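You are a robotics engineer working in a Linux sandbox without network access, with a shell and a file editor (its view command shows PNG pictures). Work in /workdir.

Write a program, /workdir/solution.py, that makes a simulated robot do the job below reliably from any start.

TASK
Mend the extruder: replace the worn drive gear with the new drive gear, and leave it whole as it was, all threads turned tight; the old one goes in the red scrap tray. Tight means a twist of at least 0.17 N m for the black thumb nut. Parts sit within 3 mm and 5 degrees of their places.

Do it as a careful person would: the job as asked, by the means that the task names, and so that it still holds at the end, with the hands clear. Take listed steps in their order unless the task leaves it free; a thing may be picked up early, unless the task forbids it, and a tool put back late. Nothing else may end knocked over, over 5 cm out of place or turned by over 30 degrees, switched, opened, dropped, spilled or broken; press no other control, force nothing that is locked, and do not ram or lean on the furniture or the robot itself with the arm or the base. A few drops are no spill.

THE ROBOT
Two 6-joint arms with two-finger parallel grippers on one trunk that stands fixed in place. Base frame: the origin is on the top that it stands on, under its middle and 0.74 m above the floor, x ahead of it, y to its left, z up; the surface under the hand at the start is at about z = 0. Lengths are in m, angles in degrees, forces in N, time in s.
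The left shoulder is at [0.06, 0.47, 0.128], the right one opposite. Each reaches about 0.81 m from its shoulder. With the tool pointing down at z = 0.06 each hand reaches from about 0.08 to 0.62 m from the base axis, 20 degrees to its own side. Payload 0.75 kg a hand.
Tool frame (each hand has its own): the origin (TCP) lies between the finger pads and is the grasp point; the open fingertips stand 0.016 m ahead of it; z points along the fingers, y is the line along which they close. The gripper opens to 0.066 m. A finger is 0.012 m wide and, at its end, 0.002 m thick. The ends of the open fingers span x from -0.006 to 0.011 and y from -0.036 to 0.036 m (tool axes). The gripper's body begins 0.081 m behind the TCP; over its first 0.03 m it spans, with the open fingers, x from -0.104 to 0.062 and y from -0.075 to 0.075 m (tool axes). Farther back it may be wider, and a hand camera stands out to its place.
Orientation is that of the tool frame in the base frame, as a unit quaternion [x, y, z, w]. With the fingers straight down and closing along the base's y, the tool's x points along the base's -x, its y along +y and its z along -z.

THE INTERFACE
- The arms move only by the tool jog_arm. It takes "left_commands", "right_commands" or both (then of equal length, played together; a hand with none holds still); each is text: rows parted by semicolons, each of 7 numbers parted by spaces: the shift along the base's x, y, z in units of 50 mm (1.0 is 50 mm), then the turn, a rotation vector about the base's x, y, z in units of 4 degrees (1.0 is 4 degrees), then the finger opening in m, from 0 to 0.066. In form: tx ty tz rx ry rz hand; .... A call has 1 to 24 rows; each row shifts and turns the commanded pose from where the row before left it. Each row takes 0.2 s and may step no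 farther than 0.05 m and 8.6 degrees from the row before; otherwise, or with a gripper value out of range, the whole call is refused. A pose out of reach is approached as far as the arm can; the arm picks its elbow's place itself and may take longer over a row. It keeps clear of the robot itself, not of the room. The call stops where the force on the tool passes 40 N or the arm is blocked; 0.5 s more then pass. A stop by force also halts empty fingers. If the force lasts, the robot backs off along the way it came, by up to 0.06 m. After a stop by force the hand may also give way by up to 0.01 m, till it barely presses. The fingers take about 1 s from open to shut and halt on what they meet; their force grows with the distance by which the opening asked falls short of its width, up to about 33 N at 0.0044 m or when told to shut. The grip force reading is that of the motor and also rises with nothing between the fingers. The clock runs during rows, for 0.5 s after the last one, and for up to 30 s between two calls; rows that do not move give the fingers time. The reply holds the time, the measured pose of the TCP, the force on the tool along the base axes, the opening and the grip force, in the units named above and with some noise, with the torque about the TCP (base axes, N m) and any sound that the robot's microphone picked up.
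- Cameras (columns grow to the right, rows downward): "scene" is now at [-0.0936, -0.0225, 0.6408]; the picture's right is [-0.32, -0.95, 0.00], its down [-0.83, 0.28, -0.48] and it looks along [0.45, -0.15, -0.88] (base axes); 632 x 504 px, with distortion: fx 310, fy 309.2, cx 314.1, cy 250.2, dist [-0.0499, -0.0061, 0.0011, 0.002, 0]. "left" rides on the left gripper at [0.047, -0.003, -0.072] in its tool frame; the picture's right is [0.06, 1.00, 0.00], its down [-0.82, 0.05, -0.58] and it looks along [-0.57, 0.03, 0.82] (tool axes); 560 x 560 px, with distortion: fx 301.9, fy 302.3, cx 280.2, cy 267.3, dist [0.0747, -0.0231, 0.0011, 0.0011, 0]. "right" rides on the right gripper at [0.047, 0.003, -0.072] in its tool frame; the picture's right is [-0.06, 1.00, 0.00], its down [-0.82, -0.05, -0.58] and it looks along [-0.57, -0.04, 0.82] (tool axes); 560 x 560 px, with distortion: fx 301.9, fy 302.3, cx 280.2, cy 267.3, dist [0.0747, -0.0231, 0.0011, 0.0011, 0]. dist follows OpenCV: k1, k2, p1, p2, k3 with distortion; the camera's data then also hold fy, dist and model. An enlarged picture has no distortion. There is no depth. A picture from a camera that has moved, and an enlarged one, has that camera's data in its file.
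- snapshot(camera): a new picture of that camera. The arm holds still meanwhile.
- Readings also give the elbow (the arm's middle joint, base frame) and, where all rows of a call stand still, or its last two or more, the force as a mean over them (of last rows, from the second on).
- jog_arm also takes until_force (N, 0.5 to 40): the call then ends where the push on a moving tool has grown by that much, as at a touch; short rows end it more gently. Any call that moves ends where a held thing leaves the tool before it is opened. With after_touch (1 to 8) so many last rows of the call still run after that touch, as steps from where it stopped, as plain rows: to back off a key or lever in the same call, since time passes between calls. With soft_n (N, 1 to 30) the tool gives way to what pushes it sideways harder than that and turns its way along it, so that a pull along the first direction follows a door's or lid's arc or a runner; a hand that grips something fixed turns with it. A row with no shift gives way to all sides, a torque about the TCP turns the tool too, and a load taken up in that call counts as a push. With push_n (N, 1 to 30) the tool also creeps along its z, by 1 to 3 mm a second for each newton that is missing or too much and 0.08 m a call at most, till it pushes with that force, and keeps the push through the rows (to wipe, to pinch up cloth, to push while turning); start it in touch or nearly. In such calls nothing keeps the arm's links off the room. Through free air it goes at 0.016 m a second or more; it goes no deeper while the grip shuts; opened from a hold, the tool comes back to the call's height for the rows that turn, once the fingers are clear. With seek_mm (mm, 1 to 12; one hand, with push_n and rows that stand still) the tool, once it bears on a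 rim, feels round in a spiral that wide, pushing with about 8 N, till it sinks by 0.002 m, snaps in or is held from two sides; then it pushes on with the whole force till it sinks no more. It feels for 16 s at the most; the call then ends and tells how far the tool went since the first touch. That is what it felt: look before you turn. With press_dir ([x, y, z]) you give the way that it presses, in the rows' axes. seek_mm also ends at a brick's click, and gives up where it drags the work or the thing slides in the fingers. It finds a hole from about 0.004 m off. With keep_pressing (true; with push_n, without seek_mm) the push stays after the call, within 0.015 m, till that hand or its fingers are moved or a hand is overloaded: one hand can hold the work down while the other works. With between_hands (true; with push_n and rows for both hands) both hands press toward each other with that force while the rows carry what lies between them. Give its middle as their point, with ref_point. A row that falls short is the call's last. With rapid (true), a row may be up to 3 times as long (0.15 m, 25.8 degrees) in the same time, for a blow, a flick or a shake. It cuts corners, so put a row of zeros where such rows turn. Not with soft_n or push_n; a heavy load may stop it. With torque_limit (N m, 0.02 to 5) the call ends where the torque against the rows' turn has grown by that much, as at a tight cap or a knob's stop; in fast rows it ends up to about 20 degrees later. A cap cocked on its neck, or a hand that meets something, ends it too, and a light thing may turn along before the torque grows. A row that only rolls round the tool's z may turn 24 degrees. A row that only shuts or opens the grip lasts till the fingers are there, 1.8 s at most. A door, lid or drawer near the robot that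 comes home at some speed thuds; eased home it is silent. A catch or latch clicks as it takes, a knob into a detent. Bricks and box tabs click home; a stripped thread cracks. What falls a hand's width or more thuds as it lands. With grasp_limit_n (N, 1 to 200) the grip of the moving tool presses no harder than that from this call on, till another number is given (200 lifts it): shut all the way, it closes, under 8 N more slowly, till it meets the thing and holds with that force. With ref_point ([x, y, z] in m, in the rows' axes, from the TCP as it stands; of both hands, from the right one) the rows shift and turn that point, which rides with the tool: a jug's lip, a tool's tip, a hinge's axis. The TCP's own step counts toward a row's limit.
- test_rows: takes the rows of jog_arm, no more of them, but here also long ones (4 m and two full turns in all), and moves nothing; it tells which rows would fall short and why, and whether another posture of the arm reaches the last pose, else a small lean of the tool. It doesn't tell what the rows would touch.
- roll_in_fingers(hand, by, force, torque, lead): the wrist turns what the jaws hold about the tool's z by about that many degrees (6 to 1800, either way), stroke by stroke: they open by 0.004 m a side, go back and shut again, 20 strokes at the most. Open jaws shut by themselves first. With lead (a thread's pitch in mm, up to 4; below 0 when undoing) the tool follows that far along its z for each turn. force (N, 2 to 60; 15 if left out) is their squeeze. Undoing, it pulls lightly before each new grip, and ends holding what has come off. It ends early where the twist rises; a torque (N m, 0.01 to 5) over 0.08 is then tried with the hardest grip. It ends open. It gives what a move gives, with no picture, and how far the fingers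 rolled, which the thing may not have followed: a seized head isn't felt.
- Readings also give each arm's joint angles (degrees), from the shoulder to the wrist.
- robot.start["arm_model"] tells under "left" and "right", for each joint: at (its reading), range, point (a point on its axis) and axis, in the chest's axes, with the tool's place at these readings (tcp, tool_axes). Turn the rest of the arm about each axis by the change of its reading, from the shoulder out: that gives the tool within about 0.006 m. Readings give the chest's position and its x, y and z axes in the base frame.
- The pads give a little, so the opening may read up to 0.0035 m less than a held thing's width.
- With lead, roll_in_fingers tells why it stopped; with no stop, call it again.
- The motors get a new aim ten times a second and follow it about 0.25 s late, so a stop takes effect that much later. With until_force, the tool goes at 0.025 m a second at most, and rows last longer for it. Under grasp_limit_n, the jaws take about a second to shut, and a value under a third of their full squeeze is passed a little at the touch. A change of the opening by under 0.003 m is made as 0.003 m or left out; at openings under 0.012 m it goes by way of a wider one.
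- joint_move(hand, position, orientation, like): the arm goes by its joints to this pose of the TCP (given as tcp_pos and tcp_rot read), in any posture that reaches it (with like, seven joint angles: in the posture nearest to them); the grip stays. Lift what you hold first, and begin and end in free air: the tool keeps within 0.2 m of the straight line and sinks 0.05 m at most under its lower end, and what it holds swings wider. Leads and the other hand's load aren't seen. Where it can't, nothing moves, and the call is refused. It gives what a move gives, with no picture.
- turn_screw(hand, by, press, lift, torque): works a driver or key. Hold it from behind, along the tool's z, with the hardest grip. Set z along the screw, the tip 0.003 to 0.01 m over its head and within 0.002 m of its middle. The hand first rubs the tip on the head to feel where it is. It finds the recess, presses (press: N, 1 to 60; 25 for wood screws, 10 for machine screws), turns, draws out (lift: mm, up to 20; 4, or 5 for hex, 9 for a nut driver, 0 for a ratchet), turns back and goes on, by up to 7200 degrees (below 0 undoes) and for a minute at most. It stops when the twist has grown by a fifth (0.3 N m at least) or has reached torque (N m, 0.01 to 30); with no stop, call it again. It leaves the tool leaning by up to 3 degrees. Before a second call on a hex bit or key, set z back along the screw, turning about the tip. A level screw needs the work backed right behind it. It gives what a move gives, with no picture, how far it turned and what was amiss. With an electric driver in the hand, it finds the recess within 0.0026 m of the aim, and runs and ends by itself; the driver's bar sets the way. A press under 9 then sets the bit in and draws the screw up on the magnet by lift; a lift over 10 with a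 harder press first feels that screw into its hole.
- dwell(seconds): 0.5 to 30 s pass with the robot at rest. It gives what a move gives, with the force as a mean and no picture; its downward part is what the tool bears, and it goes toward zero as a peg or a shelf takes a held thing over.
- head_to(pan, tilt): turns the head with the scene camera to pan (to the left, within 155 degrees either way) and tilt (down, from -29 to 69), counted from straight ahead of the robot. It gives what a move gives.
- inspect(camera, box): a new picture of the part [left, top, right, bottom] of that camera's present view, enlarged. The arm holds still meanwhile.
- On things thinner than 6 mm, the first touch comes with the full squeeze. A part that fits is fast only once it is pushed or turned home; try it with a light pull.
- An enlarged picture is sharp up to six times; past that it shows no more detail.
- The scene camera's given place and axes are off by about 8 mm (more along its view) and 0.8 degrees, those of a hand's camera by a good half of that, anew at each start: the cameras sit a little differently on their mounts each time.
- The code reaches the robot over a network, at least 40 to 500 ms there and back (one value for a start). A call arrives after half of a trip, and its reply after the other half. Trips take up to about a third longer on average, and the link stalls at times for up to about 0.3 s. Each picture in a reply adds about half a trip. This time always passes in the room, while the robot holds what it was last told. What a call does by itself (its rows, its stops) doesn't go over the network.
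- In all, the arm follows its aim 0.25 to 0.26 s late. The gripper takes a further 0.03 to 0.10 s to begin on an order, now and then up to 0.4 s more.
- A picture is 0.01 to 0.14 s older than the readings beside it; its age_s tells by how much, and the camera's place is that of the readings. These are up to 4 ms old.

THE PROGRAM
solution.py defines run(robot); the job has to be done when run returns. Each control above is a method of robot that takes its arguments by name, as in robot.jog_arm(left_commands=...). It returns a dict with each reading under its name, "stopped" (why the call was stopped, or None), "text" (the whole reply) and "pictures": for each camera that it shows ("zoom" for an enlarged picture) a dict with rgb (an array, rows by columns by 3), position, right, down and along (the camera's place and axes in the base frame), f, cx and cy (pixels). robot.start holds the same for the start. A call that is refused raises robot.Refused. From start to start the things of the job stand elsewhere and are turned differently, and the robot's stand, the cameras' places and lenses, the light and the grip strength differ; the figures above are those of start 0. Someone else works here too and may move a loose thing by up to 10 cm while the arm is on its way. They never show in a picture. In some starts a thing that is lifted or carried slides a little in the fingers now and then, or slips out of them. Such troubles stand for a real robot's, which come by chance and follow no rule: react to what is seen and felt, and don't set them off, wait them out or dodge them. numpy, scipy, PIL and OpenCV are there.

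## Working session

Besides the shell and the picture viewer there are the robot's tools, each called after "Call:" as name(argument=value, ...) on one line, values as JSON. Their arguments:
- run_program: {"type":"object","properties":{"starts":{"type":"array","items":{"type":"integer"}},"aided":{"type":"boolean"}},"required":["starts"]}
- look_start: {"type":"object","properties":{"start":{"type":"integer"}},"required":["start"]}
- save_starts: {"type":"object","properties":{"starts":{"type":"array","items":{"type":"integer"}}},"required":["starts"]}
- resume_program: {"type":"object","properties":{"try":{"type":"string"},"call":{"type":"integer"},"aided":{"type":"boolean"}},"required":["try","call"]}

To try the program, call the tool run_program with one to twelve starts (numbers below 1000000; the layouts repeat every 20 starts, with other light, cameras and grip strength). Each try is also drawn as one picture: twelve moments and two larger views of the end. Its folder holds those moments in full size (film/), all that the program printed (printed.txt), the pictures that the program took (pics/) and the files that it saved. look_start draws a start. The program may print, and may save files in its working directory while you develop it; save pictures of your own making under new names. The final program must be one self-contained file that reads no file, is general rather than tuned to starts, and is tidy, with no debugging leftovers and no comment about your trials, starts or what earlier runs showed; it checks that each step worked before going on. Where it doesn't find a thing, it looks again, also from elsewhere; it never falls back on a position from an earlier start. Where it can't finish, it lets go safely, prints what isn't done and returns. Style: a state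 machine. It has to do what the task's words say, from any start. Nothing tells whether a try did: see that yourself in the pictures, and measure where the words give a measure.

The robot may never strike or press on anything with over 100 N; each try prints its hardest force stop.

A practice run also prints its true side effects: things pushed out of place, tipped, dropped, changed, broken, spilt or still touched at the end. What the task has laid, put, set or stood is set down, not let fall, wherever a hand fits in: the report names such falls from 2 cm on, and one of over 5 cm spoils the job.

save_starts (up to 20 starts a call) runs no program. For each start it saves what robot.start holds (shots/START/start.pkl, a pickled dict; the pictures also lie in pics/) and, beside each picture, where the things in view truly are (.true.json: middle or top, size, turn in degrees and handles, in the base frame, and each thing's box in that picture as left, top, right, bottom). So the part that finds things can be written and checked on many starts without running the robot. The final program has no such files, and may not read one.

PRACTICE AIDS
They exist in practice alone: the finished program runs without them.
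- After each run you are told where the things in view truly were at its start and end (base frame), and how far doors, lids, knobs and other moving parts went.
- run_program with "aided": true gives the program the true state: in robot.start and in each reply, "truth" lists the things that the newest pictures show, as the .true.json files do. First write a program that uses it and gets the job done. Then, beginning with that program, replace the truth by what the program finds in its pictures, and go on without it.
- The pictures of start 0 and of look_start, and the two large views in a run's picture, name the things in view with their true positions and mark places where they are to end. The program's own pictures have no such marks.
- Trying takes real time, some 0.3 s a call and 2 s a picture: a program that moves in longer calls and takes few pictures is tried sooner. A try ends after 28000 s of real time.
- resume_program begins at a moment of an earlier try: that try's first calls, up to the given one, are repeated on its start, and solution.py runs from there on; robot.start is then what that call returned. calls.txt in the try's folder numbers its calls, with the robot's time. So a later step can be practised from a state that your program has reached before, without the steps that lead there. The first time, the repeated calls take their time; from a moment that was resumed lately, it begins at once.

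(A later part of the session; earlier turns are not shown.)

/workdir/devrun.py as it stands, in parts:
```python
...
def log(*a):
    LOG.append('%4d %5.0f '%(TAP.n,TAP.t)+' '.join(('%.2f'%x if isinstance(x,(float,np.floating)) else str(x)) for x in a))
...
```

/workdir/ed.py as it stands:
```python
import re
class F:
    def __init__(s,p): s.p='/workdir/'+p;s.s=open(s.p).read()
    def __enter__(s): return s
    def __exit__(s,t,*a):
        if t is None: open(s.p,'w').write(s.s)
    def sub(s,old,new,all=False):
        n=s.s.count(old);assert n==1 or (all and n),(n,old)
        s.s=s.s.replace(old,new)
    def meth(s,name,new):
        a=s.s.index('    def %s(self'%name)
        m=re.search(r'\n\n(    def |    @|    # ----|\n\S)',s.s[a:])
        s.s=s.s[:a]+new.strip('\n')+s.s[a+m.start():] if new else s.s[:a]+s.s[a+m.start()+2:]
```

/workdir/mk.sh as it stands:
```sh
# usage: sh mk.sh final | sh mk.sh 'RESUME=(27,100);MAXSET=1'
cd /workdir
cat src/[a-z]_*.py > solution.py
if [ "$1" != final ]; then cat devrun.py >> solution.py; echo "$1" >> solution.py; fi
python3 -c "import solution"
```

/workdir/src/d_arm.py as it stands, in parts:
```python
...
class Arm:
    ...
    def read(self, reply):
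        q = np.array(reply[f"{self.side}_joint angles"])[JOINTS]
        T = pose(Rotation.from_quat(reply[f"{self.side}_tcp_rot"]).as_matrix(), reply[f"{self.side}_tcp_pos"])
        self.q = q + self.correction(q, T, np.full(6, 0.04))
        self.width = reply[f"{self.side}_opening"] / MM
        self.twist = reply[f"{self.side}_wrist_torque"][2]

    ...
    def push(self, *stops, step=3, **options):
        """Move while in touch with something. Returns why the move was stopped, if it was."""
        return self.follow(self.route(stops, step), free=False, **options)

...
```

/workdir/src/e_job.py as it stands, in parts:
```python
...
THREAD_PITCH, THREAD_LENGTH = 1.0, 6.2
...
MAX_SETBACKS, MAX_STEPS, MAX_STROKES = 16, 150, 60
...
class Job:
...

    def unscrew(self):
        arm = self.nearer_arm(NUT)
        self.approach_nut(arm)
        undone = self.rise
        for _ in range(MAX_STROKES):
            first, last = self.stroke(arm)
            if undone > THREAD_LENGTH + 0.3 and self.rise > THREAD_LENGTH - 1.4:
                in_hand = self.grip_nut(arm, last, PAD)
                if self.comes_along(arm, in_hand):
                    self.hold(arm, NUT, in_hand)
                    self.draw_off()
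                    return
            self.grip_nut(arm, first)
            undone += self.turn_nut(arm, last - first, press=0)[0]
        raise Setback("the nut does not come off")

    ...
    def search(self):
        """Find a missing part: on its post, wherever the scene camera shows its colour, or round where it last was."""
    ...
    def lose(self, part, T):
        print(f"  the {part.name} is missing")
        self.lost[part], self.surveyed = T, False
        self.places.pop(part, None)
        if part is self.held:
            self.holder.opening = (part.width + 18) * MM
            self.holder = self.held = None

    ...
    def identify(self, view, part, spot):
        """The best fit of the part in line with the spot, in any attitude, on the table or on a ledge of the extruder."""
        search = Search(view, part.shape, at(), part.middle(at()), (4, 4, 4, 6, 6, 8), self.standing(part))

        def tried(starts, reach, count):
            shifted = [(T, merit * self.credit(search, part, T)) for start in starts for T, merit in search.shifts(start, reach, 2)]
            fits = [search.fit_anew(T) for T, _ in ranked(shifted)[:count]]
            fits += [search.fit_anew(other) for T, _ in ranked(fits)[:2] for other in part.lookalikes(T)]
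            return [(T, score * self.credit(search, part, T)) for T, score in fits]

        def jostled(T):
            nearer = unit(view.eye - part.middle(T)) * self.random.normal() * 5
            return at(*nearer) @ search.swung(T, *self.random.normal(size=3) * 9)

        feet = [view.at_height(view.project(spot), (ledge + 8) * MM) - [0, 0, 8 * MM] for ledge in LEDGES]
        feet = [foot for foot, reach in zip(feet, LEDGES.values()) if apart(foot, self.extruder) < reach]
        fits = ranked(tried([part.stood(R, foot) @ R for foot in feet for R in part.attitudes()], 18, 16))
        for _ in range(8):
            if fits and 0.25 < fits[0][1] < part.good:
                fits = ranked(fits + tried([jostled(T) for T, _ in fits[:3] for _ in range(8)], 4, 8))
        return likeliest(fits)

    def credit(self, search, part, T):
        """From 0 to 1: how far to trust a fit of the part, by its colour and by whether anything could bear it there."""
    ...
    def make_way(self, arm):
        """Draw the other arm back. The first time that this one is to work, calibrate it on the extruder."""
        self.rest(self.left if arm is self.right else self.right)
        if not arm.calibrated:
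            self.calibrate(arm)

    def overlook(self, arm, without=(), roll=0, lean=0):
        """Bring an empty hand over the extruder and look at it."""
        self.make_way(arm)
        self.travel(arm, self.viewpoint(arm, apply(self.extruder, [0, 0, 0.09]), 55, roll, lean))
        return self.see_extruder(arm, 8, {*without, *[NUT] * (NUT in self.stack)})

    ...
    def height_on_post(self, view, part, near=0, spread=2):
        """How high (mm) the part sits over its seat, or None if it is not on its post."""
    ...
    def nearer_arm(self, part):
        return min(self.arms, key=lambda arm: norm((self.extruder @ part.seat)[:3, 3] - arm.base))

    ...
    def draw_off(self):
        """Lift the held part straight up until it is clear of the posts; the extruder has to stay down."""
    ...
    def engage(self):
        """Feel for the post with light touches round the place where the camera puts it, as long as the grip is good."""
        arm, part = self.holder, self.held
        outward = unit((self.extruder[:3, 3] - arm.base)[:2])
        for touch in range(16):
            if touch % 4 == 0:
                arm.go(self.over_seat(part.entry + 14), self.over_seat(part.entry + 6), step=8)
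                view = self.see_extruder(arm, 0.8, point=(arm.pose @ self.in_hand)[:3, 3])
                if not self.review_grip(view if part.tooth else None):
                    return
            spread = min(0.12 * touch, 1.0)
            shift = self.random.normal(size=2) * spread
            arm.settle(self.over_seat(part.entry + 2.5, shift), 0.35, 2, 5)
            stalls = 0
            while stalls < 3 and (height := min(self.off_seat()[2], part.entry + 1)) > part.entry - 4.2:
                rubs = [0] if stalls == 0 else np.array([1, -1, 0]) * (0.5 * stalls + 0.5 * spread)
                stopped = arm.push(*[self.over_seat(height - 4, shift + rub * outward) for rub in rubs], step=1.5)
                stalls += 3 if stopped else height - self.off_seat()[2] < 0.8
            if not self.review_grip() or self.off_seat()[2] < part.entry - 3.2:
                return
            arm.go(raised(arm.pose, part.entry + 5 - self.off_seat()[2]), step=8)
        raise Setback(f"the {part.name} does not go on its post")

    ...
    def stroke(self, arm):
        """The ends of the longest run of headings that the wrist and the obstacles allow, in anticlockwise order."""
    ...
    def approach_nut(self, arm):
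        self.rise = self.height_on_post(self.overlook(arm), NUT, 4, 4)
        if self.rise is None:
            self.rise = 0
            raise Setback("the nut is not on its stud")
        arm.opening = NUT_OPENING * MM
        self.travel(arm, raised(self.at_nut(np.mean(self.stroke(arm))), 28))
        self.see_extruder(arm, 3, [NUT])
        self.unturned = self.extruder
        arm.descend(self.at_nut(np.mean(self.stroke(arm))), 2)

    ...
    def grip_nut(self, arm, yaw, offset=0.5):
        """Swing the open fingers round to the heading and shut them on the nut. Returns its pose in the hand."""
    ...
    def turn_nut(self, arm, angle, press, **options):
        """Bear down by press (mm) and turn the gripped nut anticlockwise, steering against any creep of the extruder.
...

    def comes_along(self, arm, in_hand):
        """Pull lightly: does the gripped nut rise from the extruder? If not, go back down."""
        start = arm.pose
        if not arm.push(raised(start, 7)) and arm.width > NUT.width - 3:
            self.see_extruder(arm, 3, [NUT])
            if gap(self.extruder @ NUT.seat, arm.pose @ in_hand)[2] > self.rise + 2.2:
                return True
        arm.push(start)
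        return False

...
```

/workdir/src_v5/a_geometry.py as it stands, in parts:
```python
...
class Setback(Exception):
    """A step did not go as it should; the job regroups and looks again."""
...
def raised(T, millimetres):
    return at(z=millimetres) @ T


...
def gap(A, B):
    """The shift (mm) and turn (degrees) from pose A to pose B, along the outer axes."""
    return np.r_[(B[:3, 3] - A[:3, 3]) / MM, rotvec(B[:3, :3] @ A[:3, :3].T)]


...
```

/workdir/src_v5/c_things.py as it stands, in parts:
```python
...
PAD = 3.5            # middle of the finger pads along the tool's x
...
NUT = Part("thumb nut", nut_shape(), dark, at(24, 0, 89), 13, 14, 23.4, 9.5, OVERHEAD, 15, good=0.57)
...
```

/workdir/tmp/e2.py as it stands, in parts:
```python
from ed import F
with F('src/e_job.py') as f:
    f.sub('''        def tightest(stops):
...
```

```bash
cd /workdir && awk '$1<=283' runs/059_start49/log.txt | grep -E 'grip|spin|comes|STOP|SAID' | cut -c1-150; echo; awk '$1>=335 && $1<=400' runs/059_start49/log.txt | grep -v 'locate' | cut -c1-210
```

```text
   4     8 SAID ['taken']
  29    63  grip 23.80 0.05 [ 1.02  0.   20.61] [ 139.63    1.67    1.96 -135.12    0.65] ([0.144, 0.003, 0.051], -136.0, 0)
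  31    66    spin 82.50 roll -46.01 F [2.1 5.6 4. ] tw -0.07 w 23.80
  36    71  grip 23.40 0.21 [ 0.81  0.   20.38] [ 139.27    1.44    1.79 -135.09    0.66] ([0.144, 0.003, 0.051], -136.0, 0)
  38    74    spin 82.50 roll -45.51 F [0.4 0.7 0.6] tw -0.08 w 23.30
  44    81  grip 23.10 0.43 [ 1.4   0.   20.88] [ 139.43    1.51    1.85 -135.06    0.67] ([0.144, 0.003, 0.051], -136.0, 0)
  46    83    spin 82.50 roll -45.49 F [2.7 6.1 0.6] tw -0.05 w 23.00
  52    90  grip 23.70 0.68 [ 0.28  0.   21.48] [ 139.25    1.24    1.73 -135.13    0.63] ([0.144, 0.003, 0.051], -136.0, 0)
  54    93    spin 82.50 roll -45.49 F [ 1.  10.1  6.9] tw -0.06 w 23.70
  60    99  grip 23.80 0.89 [ 0.09  0.   20.66] [ 139.38    1.21    1.87 -135.12    0.65] ([0.144, 0.003, 0.051], -136.0, 0)
  62   102    spin 82.50 roll -45.30 F [ 1.2 12.3  7.2] tw -0.05 w 23.80
  67   108  grip 23.10 1.15 [ 0.8  0.  20.8] [ 139.32    1.16    1.78 -135.12    0.67] ([0.144, 0.003, 0.051], -136.0, 0)
  69   111    spin 82.50 roll -45.60 F [1.  5.3 2.9] tw -0.03 w 22.90
  74   117  grip 23.10 1.38 [ 0.01  0.   20.85] [ 139.29    1.35    1.73 -135.1     0.63] ([0.144, 0.003, 0.051], -136.0, 0)
  76   120    spin 82.50 roll -44.99 F [0.7 9.  4.2] tw -0.05 w 23.00
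  83   128  grip 23.70 1.63 [ 0.91  0.   21.41] [ 139.25    1.52    1.84 -135.09    0.59] ([0.144, 0.003, 0.051], -136.0, 0)
  85   131    spin 82.50 roll -45.19 F [-0.5 -0.5 -0.2] tw -0.03 w 23.70
  92   139  grip 23.80 1.87 [-0.37  0.   21.32] [ 139.45    1.42    1.79 -135.12    0.61] ([0.144, 0.003, 0.051], -136.0, 0)
  94   141    spin 82.50 roll -44.89 F [ 1.6 13.1  8. ] tw -0.06 w 23.80
  99   147  grip 23.10 2.06 [ 1.14  0.   21.09] [ 139.23    1.54    1.67 -135.09    0.65] ([0.144, 0.003, 0.051], -136.0, 0)
 101   150    spin 82.50 roll -44.70 F [0.4 7.9 2.9] tw -0.01 w 23.00
 106   155  grip 23.40 2.34 [ 0.63  0.   20.85] [ 139.31    1.41    1.74 -135.05    0.63] ([0.144, 0.003, 0.051], -136.0, 0)
 108   158    spin 82.50 roll -44.69 F [ 1.6 13.3  6.8] tw -0.09 w 23.40
 114   165  grip 23.80 2.55 [ 0.69  0.   21.59] [ 139.29    1.56    1.69 -135.03    0.6 ] ([0.144, 0.003, 0.051], -136.0, 0)
 116   168    spin 82.50 roll -44.90 F [0.8 9.7 6.6] tw -0.08 w 23.80
 122   174  grip 23.50 2.79 [ 0.31  0.   22.69] [ 139.2     1.29    1.63 -134.99    0.67] ([0.144, 0.003, 0.051], -136.0, 0)
 124   177    spin 82.50 roll -44.90 F [ 1.5 14.8  8.3] tw -0.08 w 23.40
 132   186  grip 22.70 3.07 [ 0.81  0.   21.9 ] [ 139.05    1.33    1.76 -134.97    0.62] ([0.144, 0.003, 0.051], -136.0, 0)
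 134   188    spin 82.50 roll -44.70 F [-0.2  4.6 -0.2] tw -0.03 w 22.70
 140   195  grip 23.70 3.30 [ 0.81  0.   20.87] [ 139.05    1.43    1.73 -134.93    0.6 ] ([0.144, 0.003, 0.051], -136.0, 0)
 142   198    spin 82.50 roll -44.90 F [-1.4 -2.  -0.5] tw 0.00 w 23.50
 149   206  grip 23.80 3.50 [ 0.56  0.   22.02] [ 139.13    1.45    1.5  -134.95    0.62] ([0.144, 0.003, 0.051], -136.0, 0)
 151   208    spin 82.50 roll -44.91 F [1.8 9.8 6.7] tw -0.06 w 23.80
 158   216  grip 23.10 3.73 [ 0.62  0.   21.59] [ 139.31    1.32    1.67 -134.91    0.66] ([0.144, 0.003, 0.051], -136.0, 0)
 160   219    spin 82.50 roll -45.39 F [-0.1  0.8 -0.2] tw -0.03 w 23.10
 165   225  grip 22.90 3.95 [ 0.6   0.   21.53] [ 139.12    1.42    1.49 -134.89    0.67] ([0.144, 0.003, 0.051], -136.0, 0)
 167   228    spin 82.50 roll -45.00 F [ 1.3  2.3 -0.2] tw -0.06 w 22.70
 172   233  grip 23.70 4.17 [-0.07  0.   21.31] [ 139.05    1.35    1.53 -134.92    0.66] ([0.144, 0.003, 0.051], -136.0, 0)
 174   236    spin 82.50 roll -45.20 F [ 2.3 13.9  7.8] tw -0.01 w 23.70
 179   241  grip 23.80 4.43 [ 0.02  0.   21.28] [ 139.19    1.27    1.56 -134.88    0.67] ([0.143, 0.003, 0.051], -135.0, 0)
 181   244    spin 82.50 roll -45.09 F [1.2 7.7 2.7] tw -0.04 w 23.80
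 186   250  grip 23.10 4.68 [ 0.82  0.   20.93] [ 138.74    1.19    1.78 -134.69    0.62] ([0.143, 0.003, 0.051], -135.0, 0)
 188   252    spin 82.50 roll -45.09 F [1.3 3.1 0.2] tw 0.00 w 22.90
 195   260  grip 23.40 4.92 [ 1.12  0.   21.71] [ 138.71    1.25    1.66 -134.63    0.61] ([0.143, 0.003, 0.051], -135.0, 0)
 197   263    spin 82.50 roll -44.79 F [0.1 3.4 0.5] tw -0.06 w 23.40
 204   271  grip 23.80 5.16 [ 0.74  0.   22.13] [ 138.48    1.36    1.56 -134.62    0.58] ([0.143, 0.003, 0.051], -135.0, 0)
 206   274    spin 82.50 roll -44.92 F [-1.1 -2.   0.2] tw 0.05 w 23.80
 212   281  grip 23.70 5.36 [ 0.57  0.   21.14] [ 138.61    1.13    1.58 -134.58    0.64] ([0.143, 0.003, 0.051], -135.0, 0)
 214   284    spin 82.50 roll -45.00 F [ 0.   3.1 -1.1] tw -0.04 w 23.50
 220   290  grip 23.50 6.21 [ 4.25  0.   21.95] [ 138.53    1.5     0.82 -134.5     0.37] ([0.143, 0.003, 0.051], -135.0, 0)
 223   294  comes False
 232   304  grip 22.70 5.60 [ 1.44  0.   21.8 ] [ 138.56   -0.51    1.69 -133.31    0.6 ] ([0.143, 0.001, 0.051], -134.0, 0)
 234   307    spin 82.50 roll -44.61 F [ 1.3 12.1  4.1] tw -0.03 w 22.70
 240   313  grip 22.90 6.43 [ 3.29  0.   21.7 ] [ 138.59   -0.06    1.01 -133.24    0.32] ([0.143, 0.001, 0.051], -134.0, 0)
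 243   316  comes False
 249   323  grip 23.70 5.77 [ 0.75  0.   21.69] [ 137.84   -3.07    1.61 -132.35    0.56] ([0.143, -0.001, 0.051], -133.0, 0)
 251   326    spin 82.50 roll -45.30 F [ -2.4 -14.7   0.8] tw -0.04 w 23.70
 257   332  grip 23.50 6.62 [ 4.14  0.   20.38] [ 137.8    -2.6     1.05 -132.3     0.26] ([0.143, -0.001, 0.051], -133.0, 0)
 260   336  comes False
 266   342  grip 23.70 6.04 [ 1.3   0.   21.41] [ 137.22   -5.66    1.67 -131.36    0.55] ([0.142, -0.004, 0.051], -132.0, 0)
 268   346    spin 90.00 roll -44.89 F [ -2.4 -17.6  -0.1] tw 0.02 w 23.50
 278   357  grip 22.90 6.61 [ 4.32  0.   21.3 ] [ 137.61   -5.21    1.07 -131.22    0.49] ([0.142, -0.004, 0.051], -132.0, 0)
 280   359  comes True

 335   446    push [ 0.96 -0.32  5.26] F [ 1.7  4.6 -5.3] tw -0.01 w 20.20
 336   447    push [ 0.77 -0.74  4.36] F [-0.9 -3.  -8.1] tw -0.03 w 20.20
 337   447  part worn gear 0.68 [ 0.25  0.15  0.28 -1.16  0.06  3.43] ([0.141, -0.003, 0.104], -134.0, 0)
 337   447  part worn gear 0.68 [ 0.01  0.01 -0.02 -0.02 -0.    0.01] ([0.141, -0.003, 0.104], -134.0, 0)
 337   447  part worn gear 0.68 [-0.22 -1.92 -0.18 -5.71  0.68  0.06] ([0.141, -0.003, 0.104], -134.0, 0)
 337   447  part worn gear 0.68 [ 0.18  2.02 -0.15  5.83 -0.53  0.03] ([0.141, -0.003, 0.104], -134.0, 0)
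 337   447  held True [ 3.18 -0.22 25.7 ] [-0.02  0.   -1.  ] w 20.20
 338   447 == scrap worn gear
 341   452  tray red True [ 224.93 -192.04    0.     89.89    0.  ] ([0.229, -0.192, 0.013], -90.0, 0)
 343   455  part worn gear 0.74 [ 0.06  0.09 -1.52  0.13  0.02 -2.31] ([0.228, -0.195, 0.034], -155.0, 1)
 343   455  part worn gear 0.74 [ 0.04  0.06 -0.09  0.03 -0.01 -0.01] ([0.228, -0.195, 0.034], -155.0, 1)
 343   455  part worn gear 0.73 [-0.94 -1.71 -0.24 -5.1   2.81  0.04] ([0.228, -0.195, 0.034], -155.0, 1)
 343   455  part worn gear 0.74 [ 0.92  1.91 -0.19  5.35 -2.57  0.04] ([0.228, -0.195, 0.034], -155.0, 1)
 343   455  held True [ 3.1  -0.22 27.22] [-0.02  0.   -1.  ] w 20.20
 345   458    push [-1.22 -2.3  -2.02] F [2.3 2.6 0.7] tw -0.02 w 20.20
 348   461  part worn gear 0.22 [-2.12 14.34  0.05  0.18  0.04 -6.19] ([0.229, -0.167, 0.015], 159.0, 90)
 348   461  identify worn gear 0.62 [ 224.35 -166.7    16.2     0.36    0.93    0.03] ([0.229, -0.167, 0.015], 159.0, 90)
 351   472  tray red True [ 224.08 -191.97    0.      0.54    0.  ] ([0.229, -0.192, 0.013], -90.0, 0)
 351   472 == pick_up 
 351   472  plan left [225.98 222.64  28.95] [-0.47  0.05 -0.88] [ 44.88  15.62 115.05  17.79  72.8   29.48]
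 354   481  cal left 0.45 [ 138.96   -5.02    0.   -132.13    0.  ] [ 1.98  0.43  0.19 -3.19 -0.59  2.04  0.08 -1.59  0.52 -0.12 -0.01 -0.04]
 357   490  cal left 0.59 [ 139.62   -3.4     0.   -133.15    0.  ] [ 1.4   0.93 -0.38 -3.42 -0.37  0.57  3.4  -5.72 -0.84  0.18 -0.2   0.03]
 361   500  cal left 0.84 [ 139.31   -2.63    0.   -133.02    0.  ] [ 1.38  1.07 -0.27 -3.28 -0.44  0.65  3.39 -5.35 -2.56  0.09 -0.03  0.03]
 364   506  cal left 0.90 [ 139.24   -2.57    0.   -132.98    0.  ] [ 1.37  0.82 -0.04 -3.21 -0.57  0.64  2.94 -5.02 -1.8   0.13  0.1   0.02]
 365   506  fingers [ 0.16  0.18 -4.13]
 365   506  cal left 1.10 [ 138.5     2.07    0.   -132.99    0.  ] [ 1.35 -0.49  1.19 -3.18 -0.6   0.6   2.8  -5.22  1.88  0.13  0.11  0.03]
 367   511  part new gear 0.85 [ 1.14  5.57 -1.16 -1.44  0.65 14.67] ([0.223, 0.225, 0.016], -112.0, 0)
 371   517    settle [ 0.29 -0.52  0.55]
 371   517    settle [ 0.29 -0.52  0.55]
 372   517  part new gear 0.86 [-0.16 -0.33  0.62 -0.92  0.31 -6.43] ([0.223, 0.225, 0.016], -112.0, 0)
 372   517    settle [ 0.34 -0.51  1.1 ]
 373   518  shut new gear 20.20 [-2.52 -0.11 23.36] [ 41.9   15.3  115.63  22.    72.11  26.2 ]
 375   520  part new gear 0.88 [ 0.15  0.58 -0.1   1.77  0.22 13.99] ([0.224, 0.225, 0.034], -112.0, 1)
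 375   520  part new gear 0.88 [ 0.    0.01 -0.    0.03 -0.01  0.01] ([0.224, 0.225, 0.034], -112.0, 1)
 375   520  part new gear 0.82 [-1.12 -0.13 -0.01 -0.37  3.17 -0.15] ([0.224, 0.225, 0.034], -112.0, 1)
 375   520  part new gear 0.82 [ 1.18  0.22  0.06  0.67 -3.38  0.12] ([0.224, 0.225, 0.034], -112.0, 1)
 375   520  held True [-2.63  0.49 23.38] [ 0.46 -0.02 -0.89] w 20.20
 375   520 == fit new gear
 376   523 STOP stopped in row 6 (left hand): the held thing left the tool; the commanded pose is now the measured one
 376   523 SETBACK the left arm was stopped: stopped in row 6 (left hand): the held thing left the tool; the commanded pose is now the measured one
 376   523 == regroup new gear
 377   524    push [-0.42  0.16  1.17] F [ 0.7 -2.1  5.6] tw -0.09 w 0.00 off [ 81.48 226.14  43.57  -1.21   0.61  -0.  ]
 377   524 LOST new gear [219.98 228.21 101.57  -1.68   1.35] ([0.239, 0.222, 0.015], -164.0, 90)
 377   524 == survey 
 382   530 SAID ['taken']
 383   530  scene [ 138.5     2.07    0.   -132.99    0.  ] ([0.142, -0.004, 0.051], -132.0, 0)
 383   530  leaflet [[-0.01 -0.01  0.14]] ([0.482, 0.056, 0.133], -93.0, 0)
 383   530  tray red True [ 221.78 -189.58    0.     89.9     0.  ] ([0.229, -0.192, 0.013], -90.0, 0)
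 383   530  tray blue True [217.74 223.23   0.    68.21   0.  ] ([0.224, 0.225, 0.006], -112.0, 0)
 383   530 == search 
 385   537  height new gear None ([0.239, 0.222, 0.015], -164.0, 90)
 385   537  suspects [[236.0, 220.0], [473.0, 430.0]] ([0.239, 0.222, 0.015], -164.0, 90)
 387   541  tray red False [ 221.78 -189.58    0.     89.9     0.  ] ([0.229, -0.192, 0.013], -90.0, 0)
 387   541  tray blue True [218.69 231.06   0.    67.54   0.  ] ([0.224, 0.225, 0.006], -112.0, 0)
 387   541  suspects [[233.0, 226.0]] ([0.239, 0.222, 0.015], -164.0, 90)
 388   541  identify new gear 0.60 [233.96 228.04  14.61   0.25  -0.97   0.  ] ([0.239, 0.222, 0.015], -164.0, 90)
 388   541 == pick_up 
 388   541  plan left [237.37 214.74  22.47] [-0.14  0.55 -0.82] [ 59.33  26.29 101.27  -5.34  86.37 -12.37]
 390   550  part new gear 0.73 [ 1.32 -1.74  0.3  -0.71  2.74  0.29] ([0.239, 0.222, 0.015], -164.0, 90)
 392   554    settle [0.32 0.27 0.36]
 392   554    settle [0.32 0.27 0.36]
 393   554  part new gear 0.66 [ 0.5  -0.4   1.15  1.55 -1.45  0.08] ([0.239, 0.222, 0.015], -164.0, 90)
 396   558    settle [-0.19  0.45  0.29]
 397   559  shut new gear 20.80 [15.79  0.01 20.28] [ 59.24  27.21  99.76  -5.37  87.68 -12.09]
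 399   561  part new gear 0.60 [ 0.09  0.2  -0.98 -0.34  6.53  1.11] ([0.24, 0.221, 0.034], -164.0, 90)
 399   561  part new gear 0.61 [ 0.71  0.44  3.7   2.7  -4.09 -1.35] ([0.24, 0.221, 0.034], -164.0, 90)
 399   561  part new gear 0.51 [-0.15 -0.4  -4.46 -1.25  1.79  0.14] ([0.24, 0.221, 0.034], -164.0, 90)
 399   561  part new gear 0.52 [-1.04  0.23  0.31  0.29  4.21  1.43] ([0.24, 0.221, 0.034], -164.0, 90)
 399   561  part new gear 0.47 [  0.49   0.99  -3.93 -10.97   9.12   2.06] ([0.24, 0.221, 0.034], -164.0, 90)
 399   561  part new gear 0.49 [0.06 0.28 1.66 9.3  4.   0.52] ([0.24, 0.221, 0.034], -164.0, 90)
 399   561  part new gear 0.40 [-2.68  1.22 -0.08 -1.5  -6.35 -0.61] ([0.24, 0.221, 0.034], -164.0, 90)
 399   561  part new gear 0.45 [-0.36  0.06 -3.34 -8.01 -0.79  0.34] ([0.24, 0.221, 0.034], -164.0, 90)
 399   561  part new gear 0.51 [ 0.54  0.47  5.96 10.71 -2.55  0.27] ([0.24, 0.221, 0.034], -164.0, 90)
 399   561  part new gear 0.44 [ 0.09 -0.36 -1.17  5.93 14.57 -0.9 ] ([0.24, 0.221, 0.034], -164.0, 90)
 399   561  part new gear 0.39 [-0.04  3.16 -0.96 -2.16 -5.92 -1.85] ([0.24, 0.221, 0.034], -164.0, 90)
 399   561  part new gear 0.39 [ 0.78  0.83  2.91 10.4  -3.07  0.62] ([0.24, 0.221, 0.034], -164.0, 90)
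 399   561  part new gear 0.40 [-0.08  2.62 -4.85 -8.94 -7.   -1.8 ] ([0.24, 0.221, 0.034], -164.0, 90)
 399   561  part new gear 0.29 [-1.   -0.04  0.87  2.09  4.39 -0.01] ([0.24, 0.221, 0.034], -164.0, 90)
 399   561  part new gear 0.40 [  0.09   3.41  -2.58 -12.93   7.38   3.97] ([0.24, 0.221, 0.034], -164.0, 90)
 399   561  part new gear 0.33 [ 0.16  1.17 -4.52 -9.17 -3.71 -1.76] ([0.24, 0.221, 0.034], -164.0, 90)
 399   561  part new gear 0.30 [ 1.99  1.8   2.42  2.86  5.48 -2.87] ([0.24, 0.221, 0.034], -164.0, 90)
 399   561  part new gear 0.27 [-0.09 -0.43 -1.93 -1.39 -1.58  0.7 ] ([0.24, 0.221, 0.034], -164.0, 90)
 399   561  part new gear 0.38 [  0.48   4.44  -0.89 -11.68   5.95   3.61] ([0.24, 0.221, 0.034], -164.0, 90)
 399   561  part new gear 0.28 [ 0.02  0.42 -0.14  1.29  0.44 -0.56] ([0.24, 0.221, 0.034], -164.0, 90)
 399   561  part new gear 0.62 [-0.06 -0.09  0.46  0.08 -0.39  0.47] ([0.24, 0.221, 0.034], -164.0, 90)
 399   561  part new gear 0.52 [-0.21 -0.23  1.52  2.39 -0.02  1.19] ([0.24, 0.221, 0.034], -164.0, 90)
 399   561  part new gear 0.54 [ 0.06  0.35 -1.89 -4.44 -1.76 -0.24] ([0.24, 0.221, 0.034], -164.0, 90)
 399   561  held True [15.23  0.8  21.48] [-0.84 -0.02 -0.54] w 20.80
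 399   561 == fit new gear
```

```bash
cd /workdir && cat > t26.py <<'EOF'
import sys,re,glob,numpy as np
rest={'thumb nut':7,'cover':5,'worn gear':14,'new gear':10}
res={}
for d in sorted(sum([glob.glob('runs/%s_start*'%r) for r in sys.argv[1:]],[])):
    L=open(d+'/log.txt').read().split('\n');T={}
    for b in re.split(r'\n(?=#\d+ )',open(d+'/texts.txt').read()):
        n=int(b[1:].split()[0]);T[n]=b
    def z(n,side):
        while side+'_tcp_pos' not in T[n]: n-=1
        return eval(re.search(side+r'_tcp_pos: (.*)',T[n]).group(1))[2]*1e3
    for i,l in enumerate(L):
        m=re.match(r'\s*(\d+)\s+\d+ == (park|scrap) (.*)',l)
        if not m: continue
        name=m.group(3).strip();tz=None;pushes=[]
        for k in L[i+1:]:
            if ' == ' in k: break
            q=re.match(r'\s*(\d+).* part .*\(\[.*, .*, (.*)\], .*\)',k)
            if q and not pushes: n0,tz=int(q.group(1)),float(q.group(2))*1e3
            if ' push ' in k: pushes.append(int(k.split()[0]))
        if tz is None or not pushes: continue
        side='left' if 'left_commands' in T[pushes[0]] else 'right'
        hs=[round(tz+z(n,side)-z(n0,side)-rest[name],1) for n in [pushes[0]-1]+pushes]
        res.setdefault(name,[]).append(hs[-1]);
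        if hs[-1]>2: print(d,name,hs)
for k,v in res.items(): print(k,np.round(np.percentile(v,[0,25,50,75,90,100]),1),len(v))
EOF
python3 t26.py 051 059
```

```text
runs/051_start43 worn gear [7.1, 5.4, 3.5, 2.7]
runs/051_start49 cover [3.9, 2.1, 2.1]
runs/051_start49 worn gear [4.0, 3.5]
runs/051_start50 worn gear [6.9, 5.4, 5.3]
runs/059_start49 worn gear [4.8, 4.3]
runs/059_start54 worn gear [6.4, 4.7, 2.4]
runs/059_start56 thumb nut [4.6, 4.0]
runs/059_start56 worn gear [6.2, 4.2, 3.4]
runs/059_start60 thumb nut [5.6, 3.8, 2.9]
runs/059_start60 cover [4.5, 3.9]
runs/059_start62 thumb nut [5.6, 4.0, 3.8]
thumb nut [-0.7 -0.3  0.   0.7  2.5  4. ] 23
cover [-1.2 -0.2  0.   0.4  0.9  3.9] 23
worn gear [-1.   0.   0.5  2.1  3.5  5.3] 23
```

```bash
cd /workdir && cat > t27.py <<'EOF'
import sys,re,glob,numpy as np
rows=[]
for d in sorted(sum([glob.glob('runs/%s_start*'%r) for r in sys.argv[1:]],[])):
    L=open(d+'/log.txt').read().split('\n');T={}
    for b in re.split(r'\n(?=#\d+ )',open(d+'/texts.txt').read()):
        n=int(b[1:].split()[0]);T[n]=b
    def z(n,side):
        while side+'_tcp_pos' not in T[n]: n-=1
        return eval(re.search(side+r'_tcp_pos: (.*)',T[n]).group(1))[2]*1e3
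    state='';out=[]
    for i,l in enumerate(L):
        if ' == ' in l: state=l.split()[3]
        w=l.split()
        if state=='unscrew' and len(w)>3 and w[2]=='grip': n0,rise=int(w[0]),float(w[4])
        if state=='unscrew' and len(w)>3 and w[2]=='spin':
            n=int(w[0]);side='left' if 'left_commands' in T[n] else 'right';a=float(w[3])/360
            rows.append((rise+a,z(n,side)-z(n0,side)-a,z(n+1,side)-z(n0,side)-a));out.append('%.1f:%.1f/%.1f'%rows[-1])
    print(d[5:],' '.join(out[-8:]))
r=np.array(rows)
for m in (r[:,0]<5.2,r[:,0]>=5.2): print(np.percentile(r[m,1],[0,5,50,95,99,100]).round(1),np.percentile(r[m,2],[0,5,50,95,99,100]).round(1),m.sum())
EOF
python3 t27.py 045 051 059
```

```text
045_start0 0.8:0.4/0.5 1.1:0.1/0.1 2.0:-0.2/-0.2 2.8:0.1/0.1 3.6:-0.1/-0.1 4.4:0.1/0.1 5.3:0.3/0.3 6.2:4.0/6.1
045_start13 0.8:0.1/-0.0 1.3:-0.0/-0.0 2.1:-0.0/-0.0 3.1:-0.1/-0.1 3.5:0.2/0.2 4.5:0.2/0.3 5.5:-0.0/-0.0 6.1:5.3/9.3
045_start14 0.8:-0.1/-0.1 1.6:0.1/0.1 1.9:0.2/0.2 3.2:-0.0/0.1 3.9:-0.1/-0.1 4.6:-0.0/-0.0 5.7:-0.1/-0.1 6.6:-0.5/-0.2
045_start15 0.8:-0.0/-0.0 1.3:0.1/0.1 2.1:0.2/0.2 2.9:-0.1/-0.1 3.8:0.2/0.2 4.6:-0.3/-0.3 5.4:0.2/0.2 6.2:1.5/1.9
045_start16 0.8:-0.0/0.1 0.9:-0.0/-0.0 1.7:-0.0/0.1 2.5:0.2/0.2 3.3:-0.0/-0.0 4.3:-0.0/-0.0 5.0:-0.1/-0.1 5.9:3.0/3.8
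045_start17 1.4:-0.1/-0.1 2.4:-0.4/-0.4 3.0:-0.3/-0.3 4.0:-0.3/-0.4 5.0:0.1/-0.0 5.7:-0.4/-0.4 6.3:-0.2/-0.3 7.0:-0.4/-0.2
045_start18 0.8:0.2/0.2 1.3:-0.2/-0.2 2.0:0.1/0.1 2.9:0.1/0.1 3.7:0.1/0.1 4.6:0.1/0.1 5.4:0.1/0.1 6.2:1.0/1.3
045_start19 1.7:0.1/0.1 2.4:0.0/-0.1 3.2:0.0/0.0 4.0:0.1/0.1 4.8:-0.1/-0.1 5.5:0.0/0.0 6.3:-0.2/-0.1 6.5:-0.6/-0.6
051_start41 1.0:-0.1/-0.1 1.8:-0.0/0.1 2.9:0.3/0.4 3.7:0.4/0.4 4.6:0.3/0.3 5.5:-0.0/-0.0 6.4:-0.2/-0.1 7.0:2.5/2.7
051_start42 0.9:0.4/0.5 1.6:-0.1/-0.0 2.4:0.1/0.1 3.3:0.3/0.3 4.1:0.5/0.5 4.9:-0.0/-0.0 5.8:0.1/0.2 6.6:5.3/7.3
051_start43 0.9:0.1/0.1 1.8:-0.0/-0.0 2.6:0.2/0.2 3.5:-0.2/-0.2 4.3:-0.0/-0.0 5.2:-0.1/-0.2 5.9:-0.0/-0.0 6.9:-0.2/-0.1
051_start44 1.4:0.5/0.5 2.3:0.4/0.4 3.1:-0.3/-0.3 4.0:-0.1/-0.2 4.9:-0.4/-0.4 5.7:-0.1/-0.1 6.5:0.2/0.2 7.3:1.2/1.3
051_start45 0.9:-0.1/-0.1 1.7:-0.0/-0.0 2.6:0.5/0.4 3.4:-0.3/-0.2 4.3:-0.0/0.1 5.2:0.5/0.5 6.0:0.1/0.1 6.8:1.2/2.8
051_start46 1.5:-0.4/-0.4 2.3:0.1/0.1 3.1:-0.0/-0.0 3.9:-0.0/-0.0 4.8:-0.1/-0.1 5.7:-0.2/-0.2 6.5:-0.2/-0.2 7.4:-0.2/-0.1
051_start47 0.8:-0.2/-0.2 1.5:0.2/0.3 2.3:0.3/0.3 3.2:-0.0/-0.0 4.1:0.3/0.3 5.0:0.2/0.2 5.9:0.2/0.2 6.8:2.6/2.8
051_start48 0.8:-0.1/-0.0 1.4:0.1/0.1 2.3:-0.1/-0.1 3.2:-0.3/-0.3 4.0:-0.4/-0.4 4.8:-0.2/-0.2 5.6:-0.2/-0.2 6.4:2.0/4.7
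051_start49 4.6:-0.0/-0.0 4.8:-0.0/-0.0 5.1:-0.1/-0.1 5.3:-0.1/-0.2 5.5:0.3/0.3 5.7:-0.2/-0.2 5.9:-0.1/-0.1 6.2:0.1/-0.0
051_start50 0.8:0.6/0.6 1.5:-0.1/-0.0 2.5:0.2/0.3 3.3:0.1/0.1 4.1:-0.2/-0.1 4.9:-0.0/-0.0 5.7:-0.4/-0.4 6.6:3.8/4.0
051_start51 1.3:-0.3/-0.4 2.1:-0.3/-0.3 3.0:-0.3/-0.3 3.8:-0.1/-0.1 4.6:-0.2/-0.3 5.5:-0.1/-0.1 6.3:-0.2/-0.2 7.1:-0.5/-0.6
051_start52 2.5:-0.4/-0.5 3.1:-0.3/-0.3 3.8:-0.3/-0.4 4.2:-0.2/-0.2 4.7:-0.4/-0.5 5.2:-0.1/-0.2 5.7:-0.2/-0.2 6.3:-0.3/-0.2
059_start49 4.7:-0.1/-0.1 4.9:-0.2/-0.2 5.1:-0.1/-0.2 5.4:-0.1/-0.1 5.6:-0.1/-0.1 5.8:0.1/0.1 6.0:-0.3/-0.4 6.3:0.1/0.0
059_start52 2.8:-0.4/-0.4 3.3:-0.1/-0.2 3.8:-0.2/-0.2 4.3:-0.1/-0.3 4.9:-0.2/-0.3 5.3:-0.2/-0.3 5.8:-0.3/-0.4 6.3:-0.1/0.2
059_start53 0.8:0.3/0.2 1.3:0.1/0.1 2.5:-0.0/0.1 2.7:-0.0/-0.0 3.6:0.1/0.2 4.4:-0.0/-0.0 5.3:-0.2/-0.1 6.2:6.3/8.8
059_start54 0.8:-0.1/-0.1 1.4:-0.1/-0.1 2.2:-0.3/-0.3 3.0:-0.1/-0.0 3.9:-0.5/-0.4 4.7:-0.2/-0.3 5.5:0.2/0.2 6.3:4.2/4.2
059_start56 0.9:-0.0/-0.0 1.8:-0.3/-0.2 1.8:-0.2/-0.2 3.2:-0.4/-0.5 4.3:-0.0/-0.0 5.0:0.2/0.2 5.9:0.3/0.3 6.1:2.1/3.4
059_start59 0.8:-0.2/-0.2 1.3:-0.0/-0.0 2.1:-0.3/-0.3 3.2:0.2/0.3 4.1:-0.3/-0.4 4.6:-0.4/-0.3 5.5:-0.5/-0.5 6.2:5.6/7.8
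059_start60 0.8:-0.1/-0.1 1.4:-0.1/-0.1 2.2:-0.0/0.1 3.1:0.3/0.3 3.9:0.2/0.2 4.8:0.3/0.4 5.6:-0.1/-0.1 6.4:-0.7/-0.5
059_start62 0.8:0.3/0.4 1.7:0.2/0.3 2.4:-0.1/-0.0 3.3:-0.2/-0.1 4.0:0.2/0.2 4.9:0.1/0.2 5.8:-0.0/-0.0 6.6:1.4/3.3
059_start63 0.9:-0.1/-0.1 1.8:-0.0/-0.0 2.7:-0.0/-0.0 3.5:-0.0/-0.0 4.3:-0.3/-0.3 5.1:-0.3/-0.2 6.0:0.1/0.1 6.8:1.6/1.6
059_start64 1.5:0.9/0.9 2.2:-0.0/-0.0 3.0:0.1/0.1 3.9:-0.2/-0.1 4.8:0.2/0.2 5.6:-0.0/-0.0 6.5:0.3/0.3 7.3:2.6/2.6
059_start69 2.7:-0.3/-0.3 3.1:-0.2/-0.2 3.7:-0.1/-0.2 4.2:-0.3/-0.3 4.7:-0.1/-0.1 5.2:-0.2/-0.2 5.7:-0.1/-0.1 6.1:-0.2/-0.1
059_start72 0.9:0.7/0.6 1.2:-0.4/-0.4 2.1:-0.3/-0.3 2.8:-0.4/-0.4 3.8:-0.0/-0.1 4.5:-0.5/-0.6 5.5:-0.0/-0.1 6.3:-0.4/-0.3
[-0.5 -0.4 -0.1  0.3  0.5  0.9] [-0.6 -0.4 -0.1  0.4  0.5  0.9] 229
[-0.7 -0.5 -0.   4.3  5.7  6.3] [-0.6 -0.4 -0.   6.2  8.9  9.3] 78
```

```bash
cd /workdir && grep -c ' height thumb nut [0-9]' runs/0{45,51,59}_start*/log.txt | awk -F: '{s+=$2} END{print s}'; grep ' height thumb nut None' runs/0{45,51,59}_start*/log.txt | cut -c1-130; cat > tmp/e3.py <<'EOF'
from ed import F
with F('src/e_job.py') as f:
    f.meth('unscrew','''    def unscrew(self):
        arm = self.nearer_arm(NUT)
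        self.approach_nut(arm)
        self.hold(arm, NUT, self.undo_nut(arm))
        self.draw_off()
''')
    f.sub('''    def comes_along(self, arm, in_hand):''','''    def undo_nut(self, arm):
        """Turn the nut back until it is off the thread, and keep hold of it. Returns its pose in the hand."""
        undone = self.rise
        for _ in range(MAX_STROKES):
            first, last = self.stroke(arm)
            if undone > THREAD_LENGTH + 0.3 and self.rise > THREAD_LENGTH - 1.4:
                in_hand = self.grip_nut(arm, last, PAD)
                if self.comes_along(arm, in_hand):
                    return in_hand
            in_hand, start = self.grip_nut(arm, first), arm.pose
            undone += self.turn_nut(arm, last - first, press=0)[0]
            if self.rise > THREAD_LENGTH - 1.4 and gap(start, arm.pose)[2] > 2.5:    # the hand has sprung up with it
                return in_hand
        raise Setback("the nut does not come off")

    def comes_along(self, arm, in_hand):''')
    f.sub('''                self.turn_nut(arm, last - first, press=0)
            elif''','''                self.turn_nut(arm, last - first, press=3)
            elif''')
    f.sub('''        self.rise = self.height_on_post(self.overlook(arm), NUT, 4, 4)
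        if self.rise is None:
            self.rise = 0
            raise Setback("the nut is not on its stud")
''','''        self.rise = self.height_on_post(self.overlook(arm), NUT, 5, 5)
        if self.rise is None:
            self.lose(NUT, self.extruder @ NUT.seat)
            raise Setback("the nut is not on its stud")
''')
    f.meth('hold','''    def unplace(self, part):
        self.places.pop(part, None)
        if part in self.stack:
            self.stack.remove(part)
            self.rise = 0

    def hold(self, arm, part, in_hand):
        self.unplace(part)
        self.holder, self.held, self.in_hand = arm, part, in_hand
        self.ready = False
''')
    f.sub('''        self.lost[part], self.surveyed = T, False
        self.places.pop(part, None)
''','''        self.unplace(part)
        self.lost[part], self.surveyed = T, False
''')
    f.sub('''        """Bring an empty hand over the extruder and look at it."""
        self.make_way(arm)
''','''        """Bring an empty hand over the extruder and look at it; after a setback, from another angle."""
        self.make_way(arm)
        roll += self.random.uniform(-20, 20) * min(self.setbacks, 3)
''')
    f.sub('''        for _ in range(8):
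            height = gap(goal, arm.pose)[2]
            stopped = arm.push(raised(goal, height - 2.5))
            if stopped or (height < 6 and height - gap(goal, arm.pose)[2] < 1):
                break
''','''        stalls = 0
        for _ in range(10):
            height = gap(goal, arm.pose)[2]
            stopped = arm.push(raised(goal, height - 2.5 - 1.5 * stalls))
            stalls = stalls + 1 if height - gap(goal, arm.pose)[2] < 1 else 0
            if stopped or stalls > (0 if height < 1 else 1 if height < 6 else 2):    # higher up it may be mere friction
                break
''')
EOF
PYTHONPATH=. python3 tmp/e3.py; sh mk.sh 'MAXSET=8'; ls runs/059_start59/snap*
```

```text
820
runs/059_start59/log.txt:  95   177  height thumb nut None ([0.157, -0.128, 0.007], 68.0, 0)
runs/059_start59/log.txt: 109   206  height thumb nut None ([0.157, -0.128, 0.007], 68.0, 0)
runs/059_start59/log.txt: 115   219  height thumb nut None ([0.157, -0.128, 0.007], 68.0, 0)
runs/059_start59/log.txt: 122   234  height thumb nut None ([0.157, -0.128, 0.007], 68.0, 0)
runs/059_start59/log.txt: 128   248  height thumb nut None ([0.157, -0.128, 0.007], 68.0, 0)
runs/059_start59/log.txt: 135   263  height thumb nut None ([0.157, -0.128, 0.007], 68.0, 0)
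runs/059_start59/snap_0000.pkl
runs/059_start59/snap_0005.pkl
runs/059_start59/snap_0098.pkl
runs/059_start59/snap_0100.pkl
runs/059_start59/snap_0107.pkl
runs/059_start59/snap_0109.pkl
runs/059_start59/snap_0113.pkl
runs/059_start59/snap_0115.pkl
runs/059_start59/snap_0120.pkl
runs/059_start59/snap_0122.pkl
runs/059_start59/snap_0126.pkl
runs/059_start59/snap_0128.pkl
runs/059_start59/snap_0133.pkl
runs/059_start59/snap_0135.pkl
```

```bash
cd /workdir && sh mk.sh 'MAXSET=8;RESUME=(59,59,98)'
```

```text
(no output)
```

Call:
resume_program(try="059_start59", call=98, aided=true)

```text
start 59: the program ran to its end; ended at 799 s after 340 calls; force stops 0; side effects: none; picture: runs/060_start59/film.png
truly, at the start (base frame, m): extruder middle [0.172, 0.021, 0.051], turned -98.0 degrees; new drive gear middle [0.254, 0.217, 0.016], turned -126.0 degrees; extruder cover middle [0.172, 0.021, 0.084], turned -98.0 degrees; black thumb nut middle [0.168, -0.003, 0.096], turned -98.0 degrees; scrap top [0.227, -0.196, 0.004], turned -74.0 degrees; extruder leaflet middle [0.487, -0.056, 0.133], turned -87.0 degrees; blue parts tray middle [0.254, 0.217, 0.006], turned -126.0 degrees; red scrap tray middle [0.227, -0.196, 0.013], turned -74.0 degrees; teal refill coil middle [0.45, 0.42, 0.018], turned -172.0 degrees
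truly, at the end (base frame, m): extruder middle [0.17, 0.019, 0.051], turned -98.0 degrees; new drive gear middle [0.171, 0.019, 0.068], turned -86.0 degrees; extruder cover middle [0.17, 0.019, 0.084], turned -98.0 degrees; black thumb nut middle [0.167, -0.005, 0.096], turned 83.0 degrees; worn drive gear middle [0.228, -0.196, 0.014], turned -119.0 degrees; scrap top [0.23, -0.197, 0.004], turned -73.0 degrees; blue parts tray middle [0.255, 0.217, 0.006], turned -126.0 degrees; red scrap tray middle [0.23, -0.197, 0.013], turned -73.0 degrees; teal refill coil middle [0.45, 0.42, 0.018], turned -172.0 degrees; extruder leaflet middle [0.487, -0.056, 0.133], turned -87.0 degrees
98 regroup
100 survey
107 unscrew
  the thumb nut is missing
  the nut is not on its stud
109 regroup
109 survey
114 search
121 take_off
146 park
158 take_off
178 scrap
193 pick_up
205 fit
240 pick_up
249 fit
274 pick_up
285 fit
302 tighten
  twist on the nut: 0.46 N m
427 check
the extruder is mended
calls 438 pics 70 cpu 51
```

```bash
cd /workdir && cp -r src src_v6 && cat >> devrun.py <<'EOF'

QUIET=1
import builtins
def print(*a,**k):
    s=' '.join(map(str,a))
    if not QUIET or k.get('end')!=' ' and (' ' in s): builtins.print(TAP.n,s.strip()[:110])
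EOF
sh mk.sh 'MAXSET=8'
```

```text
(no output)
```

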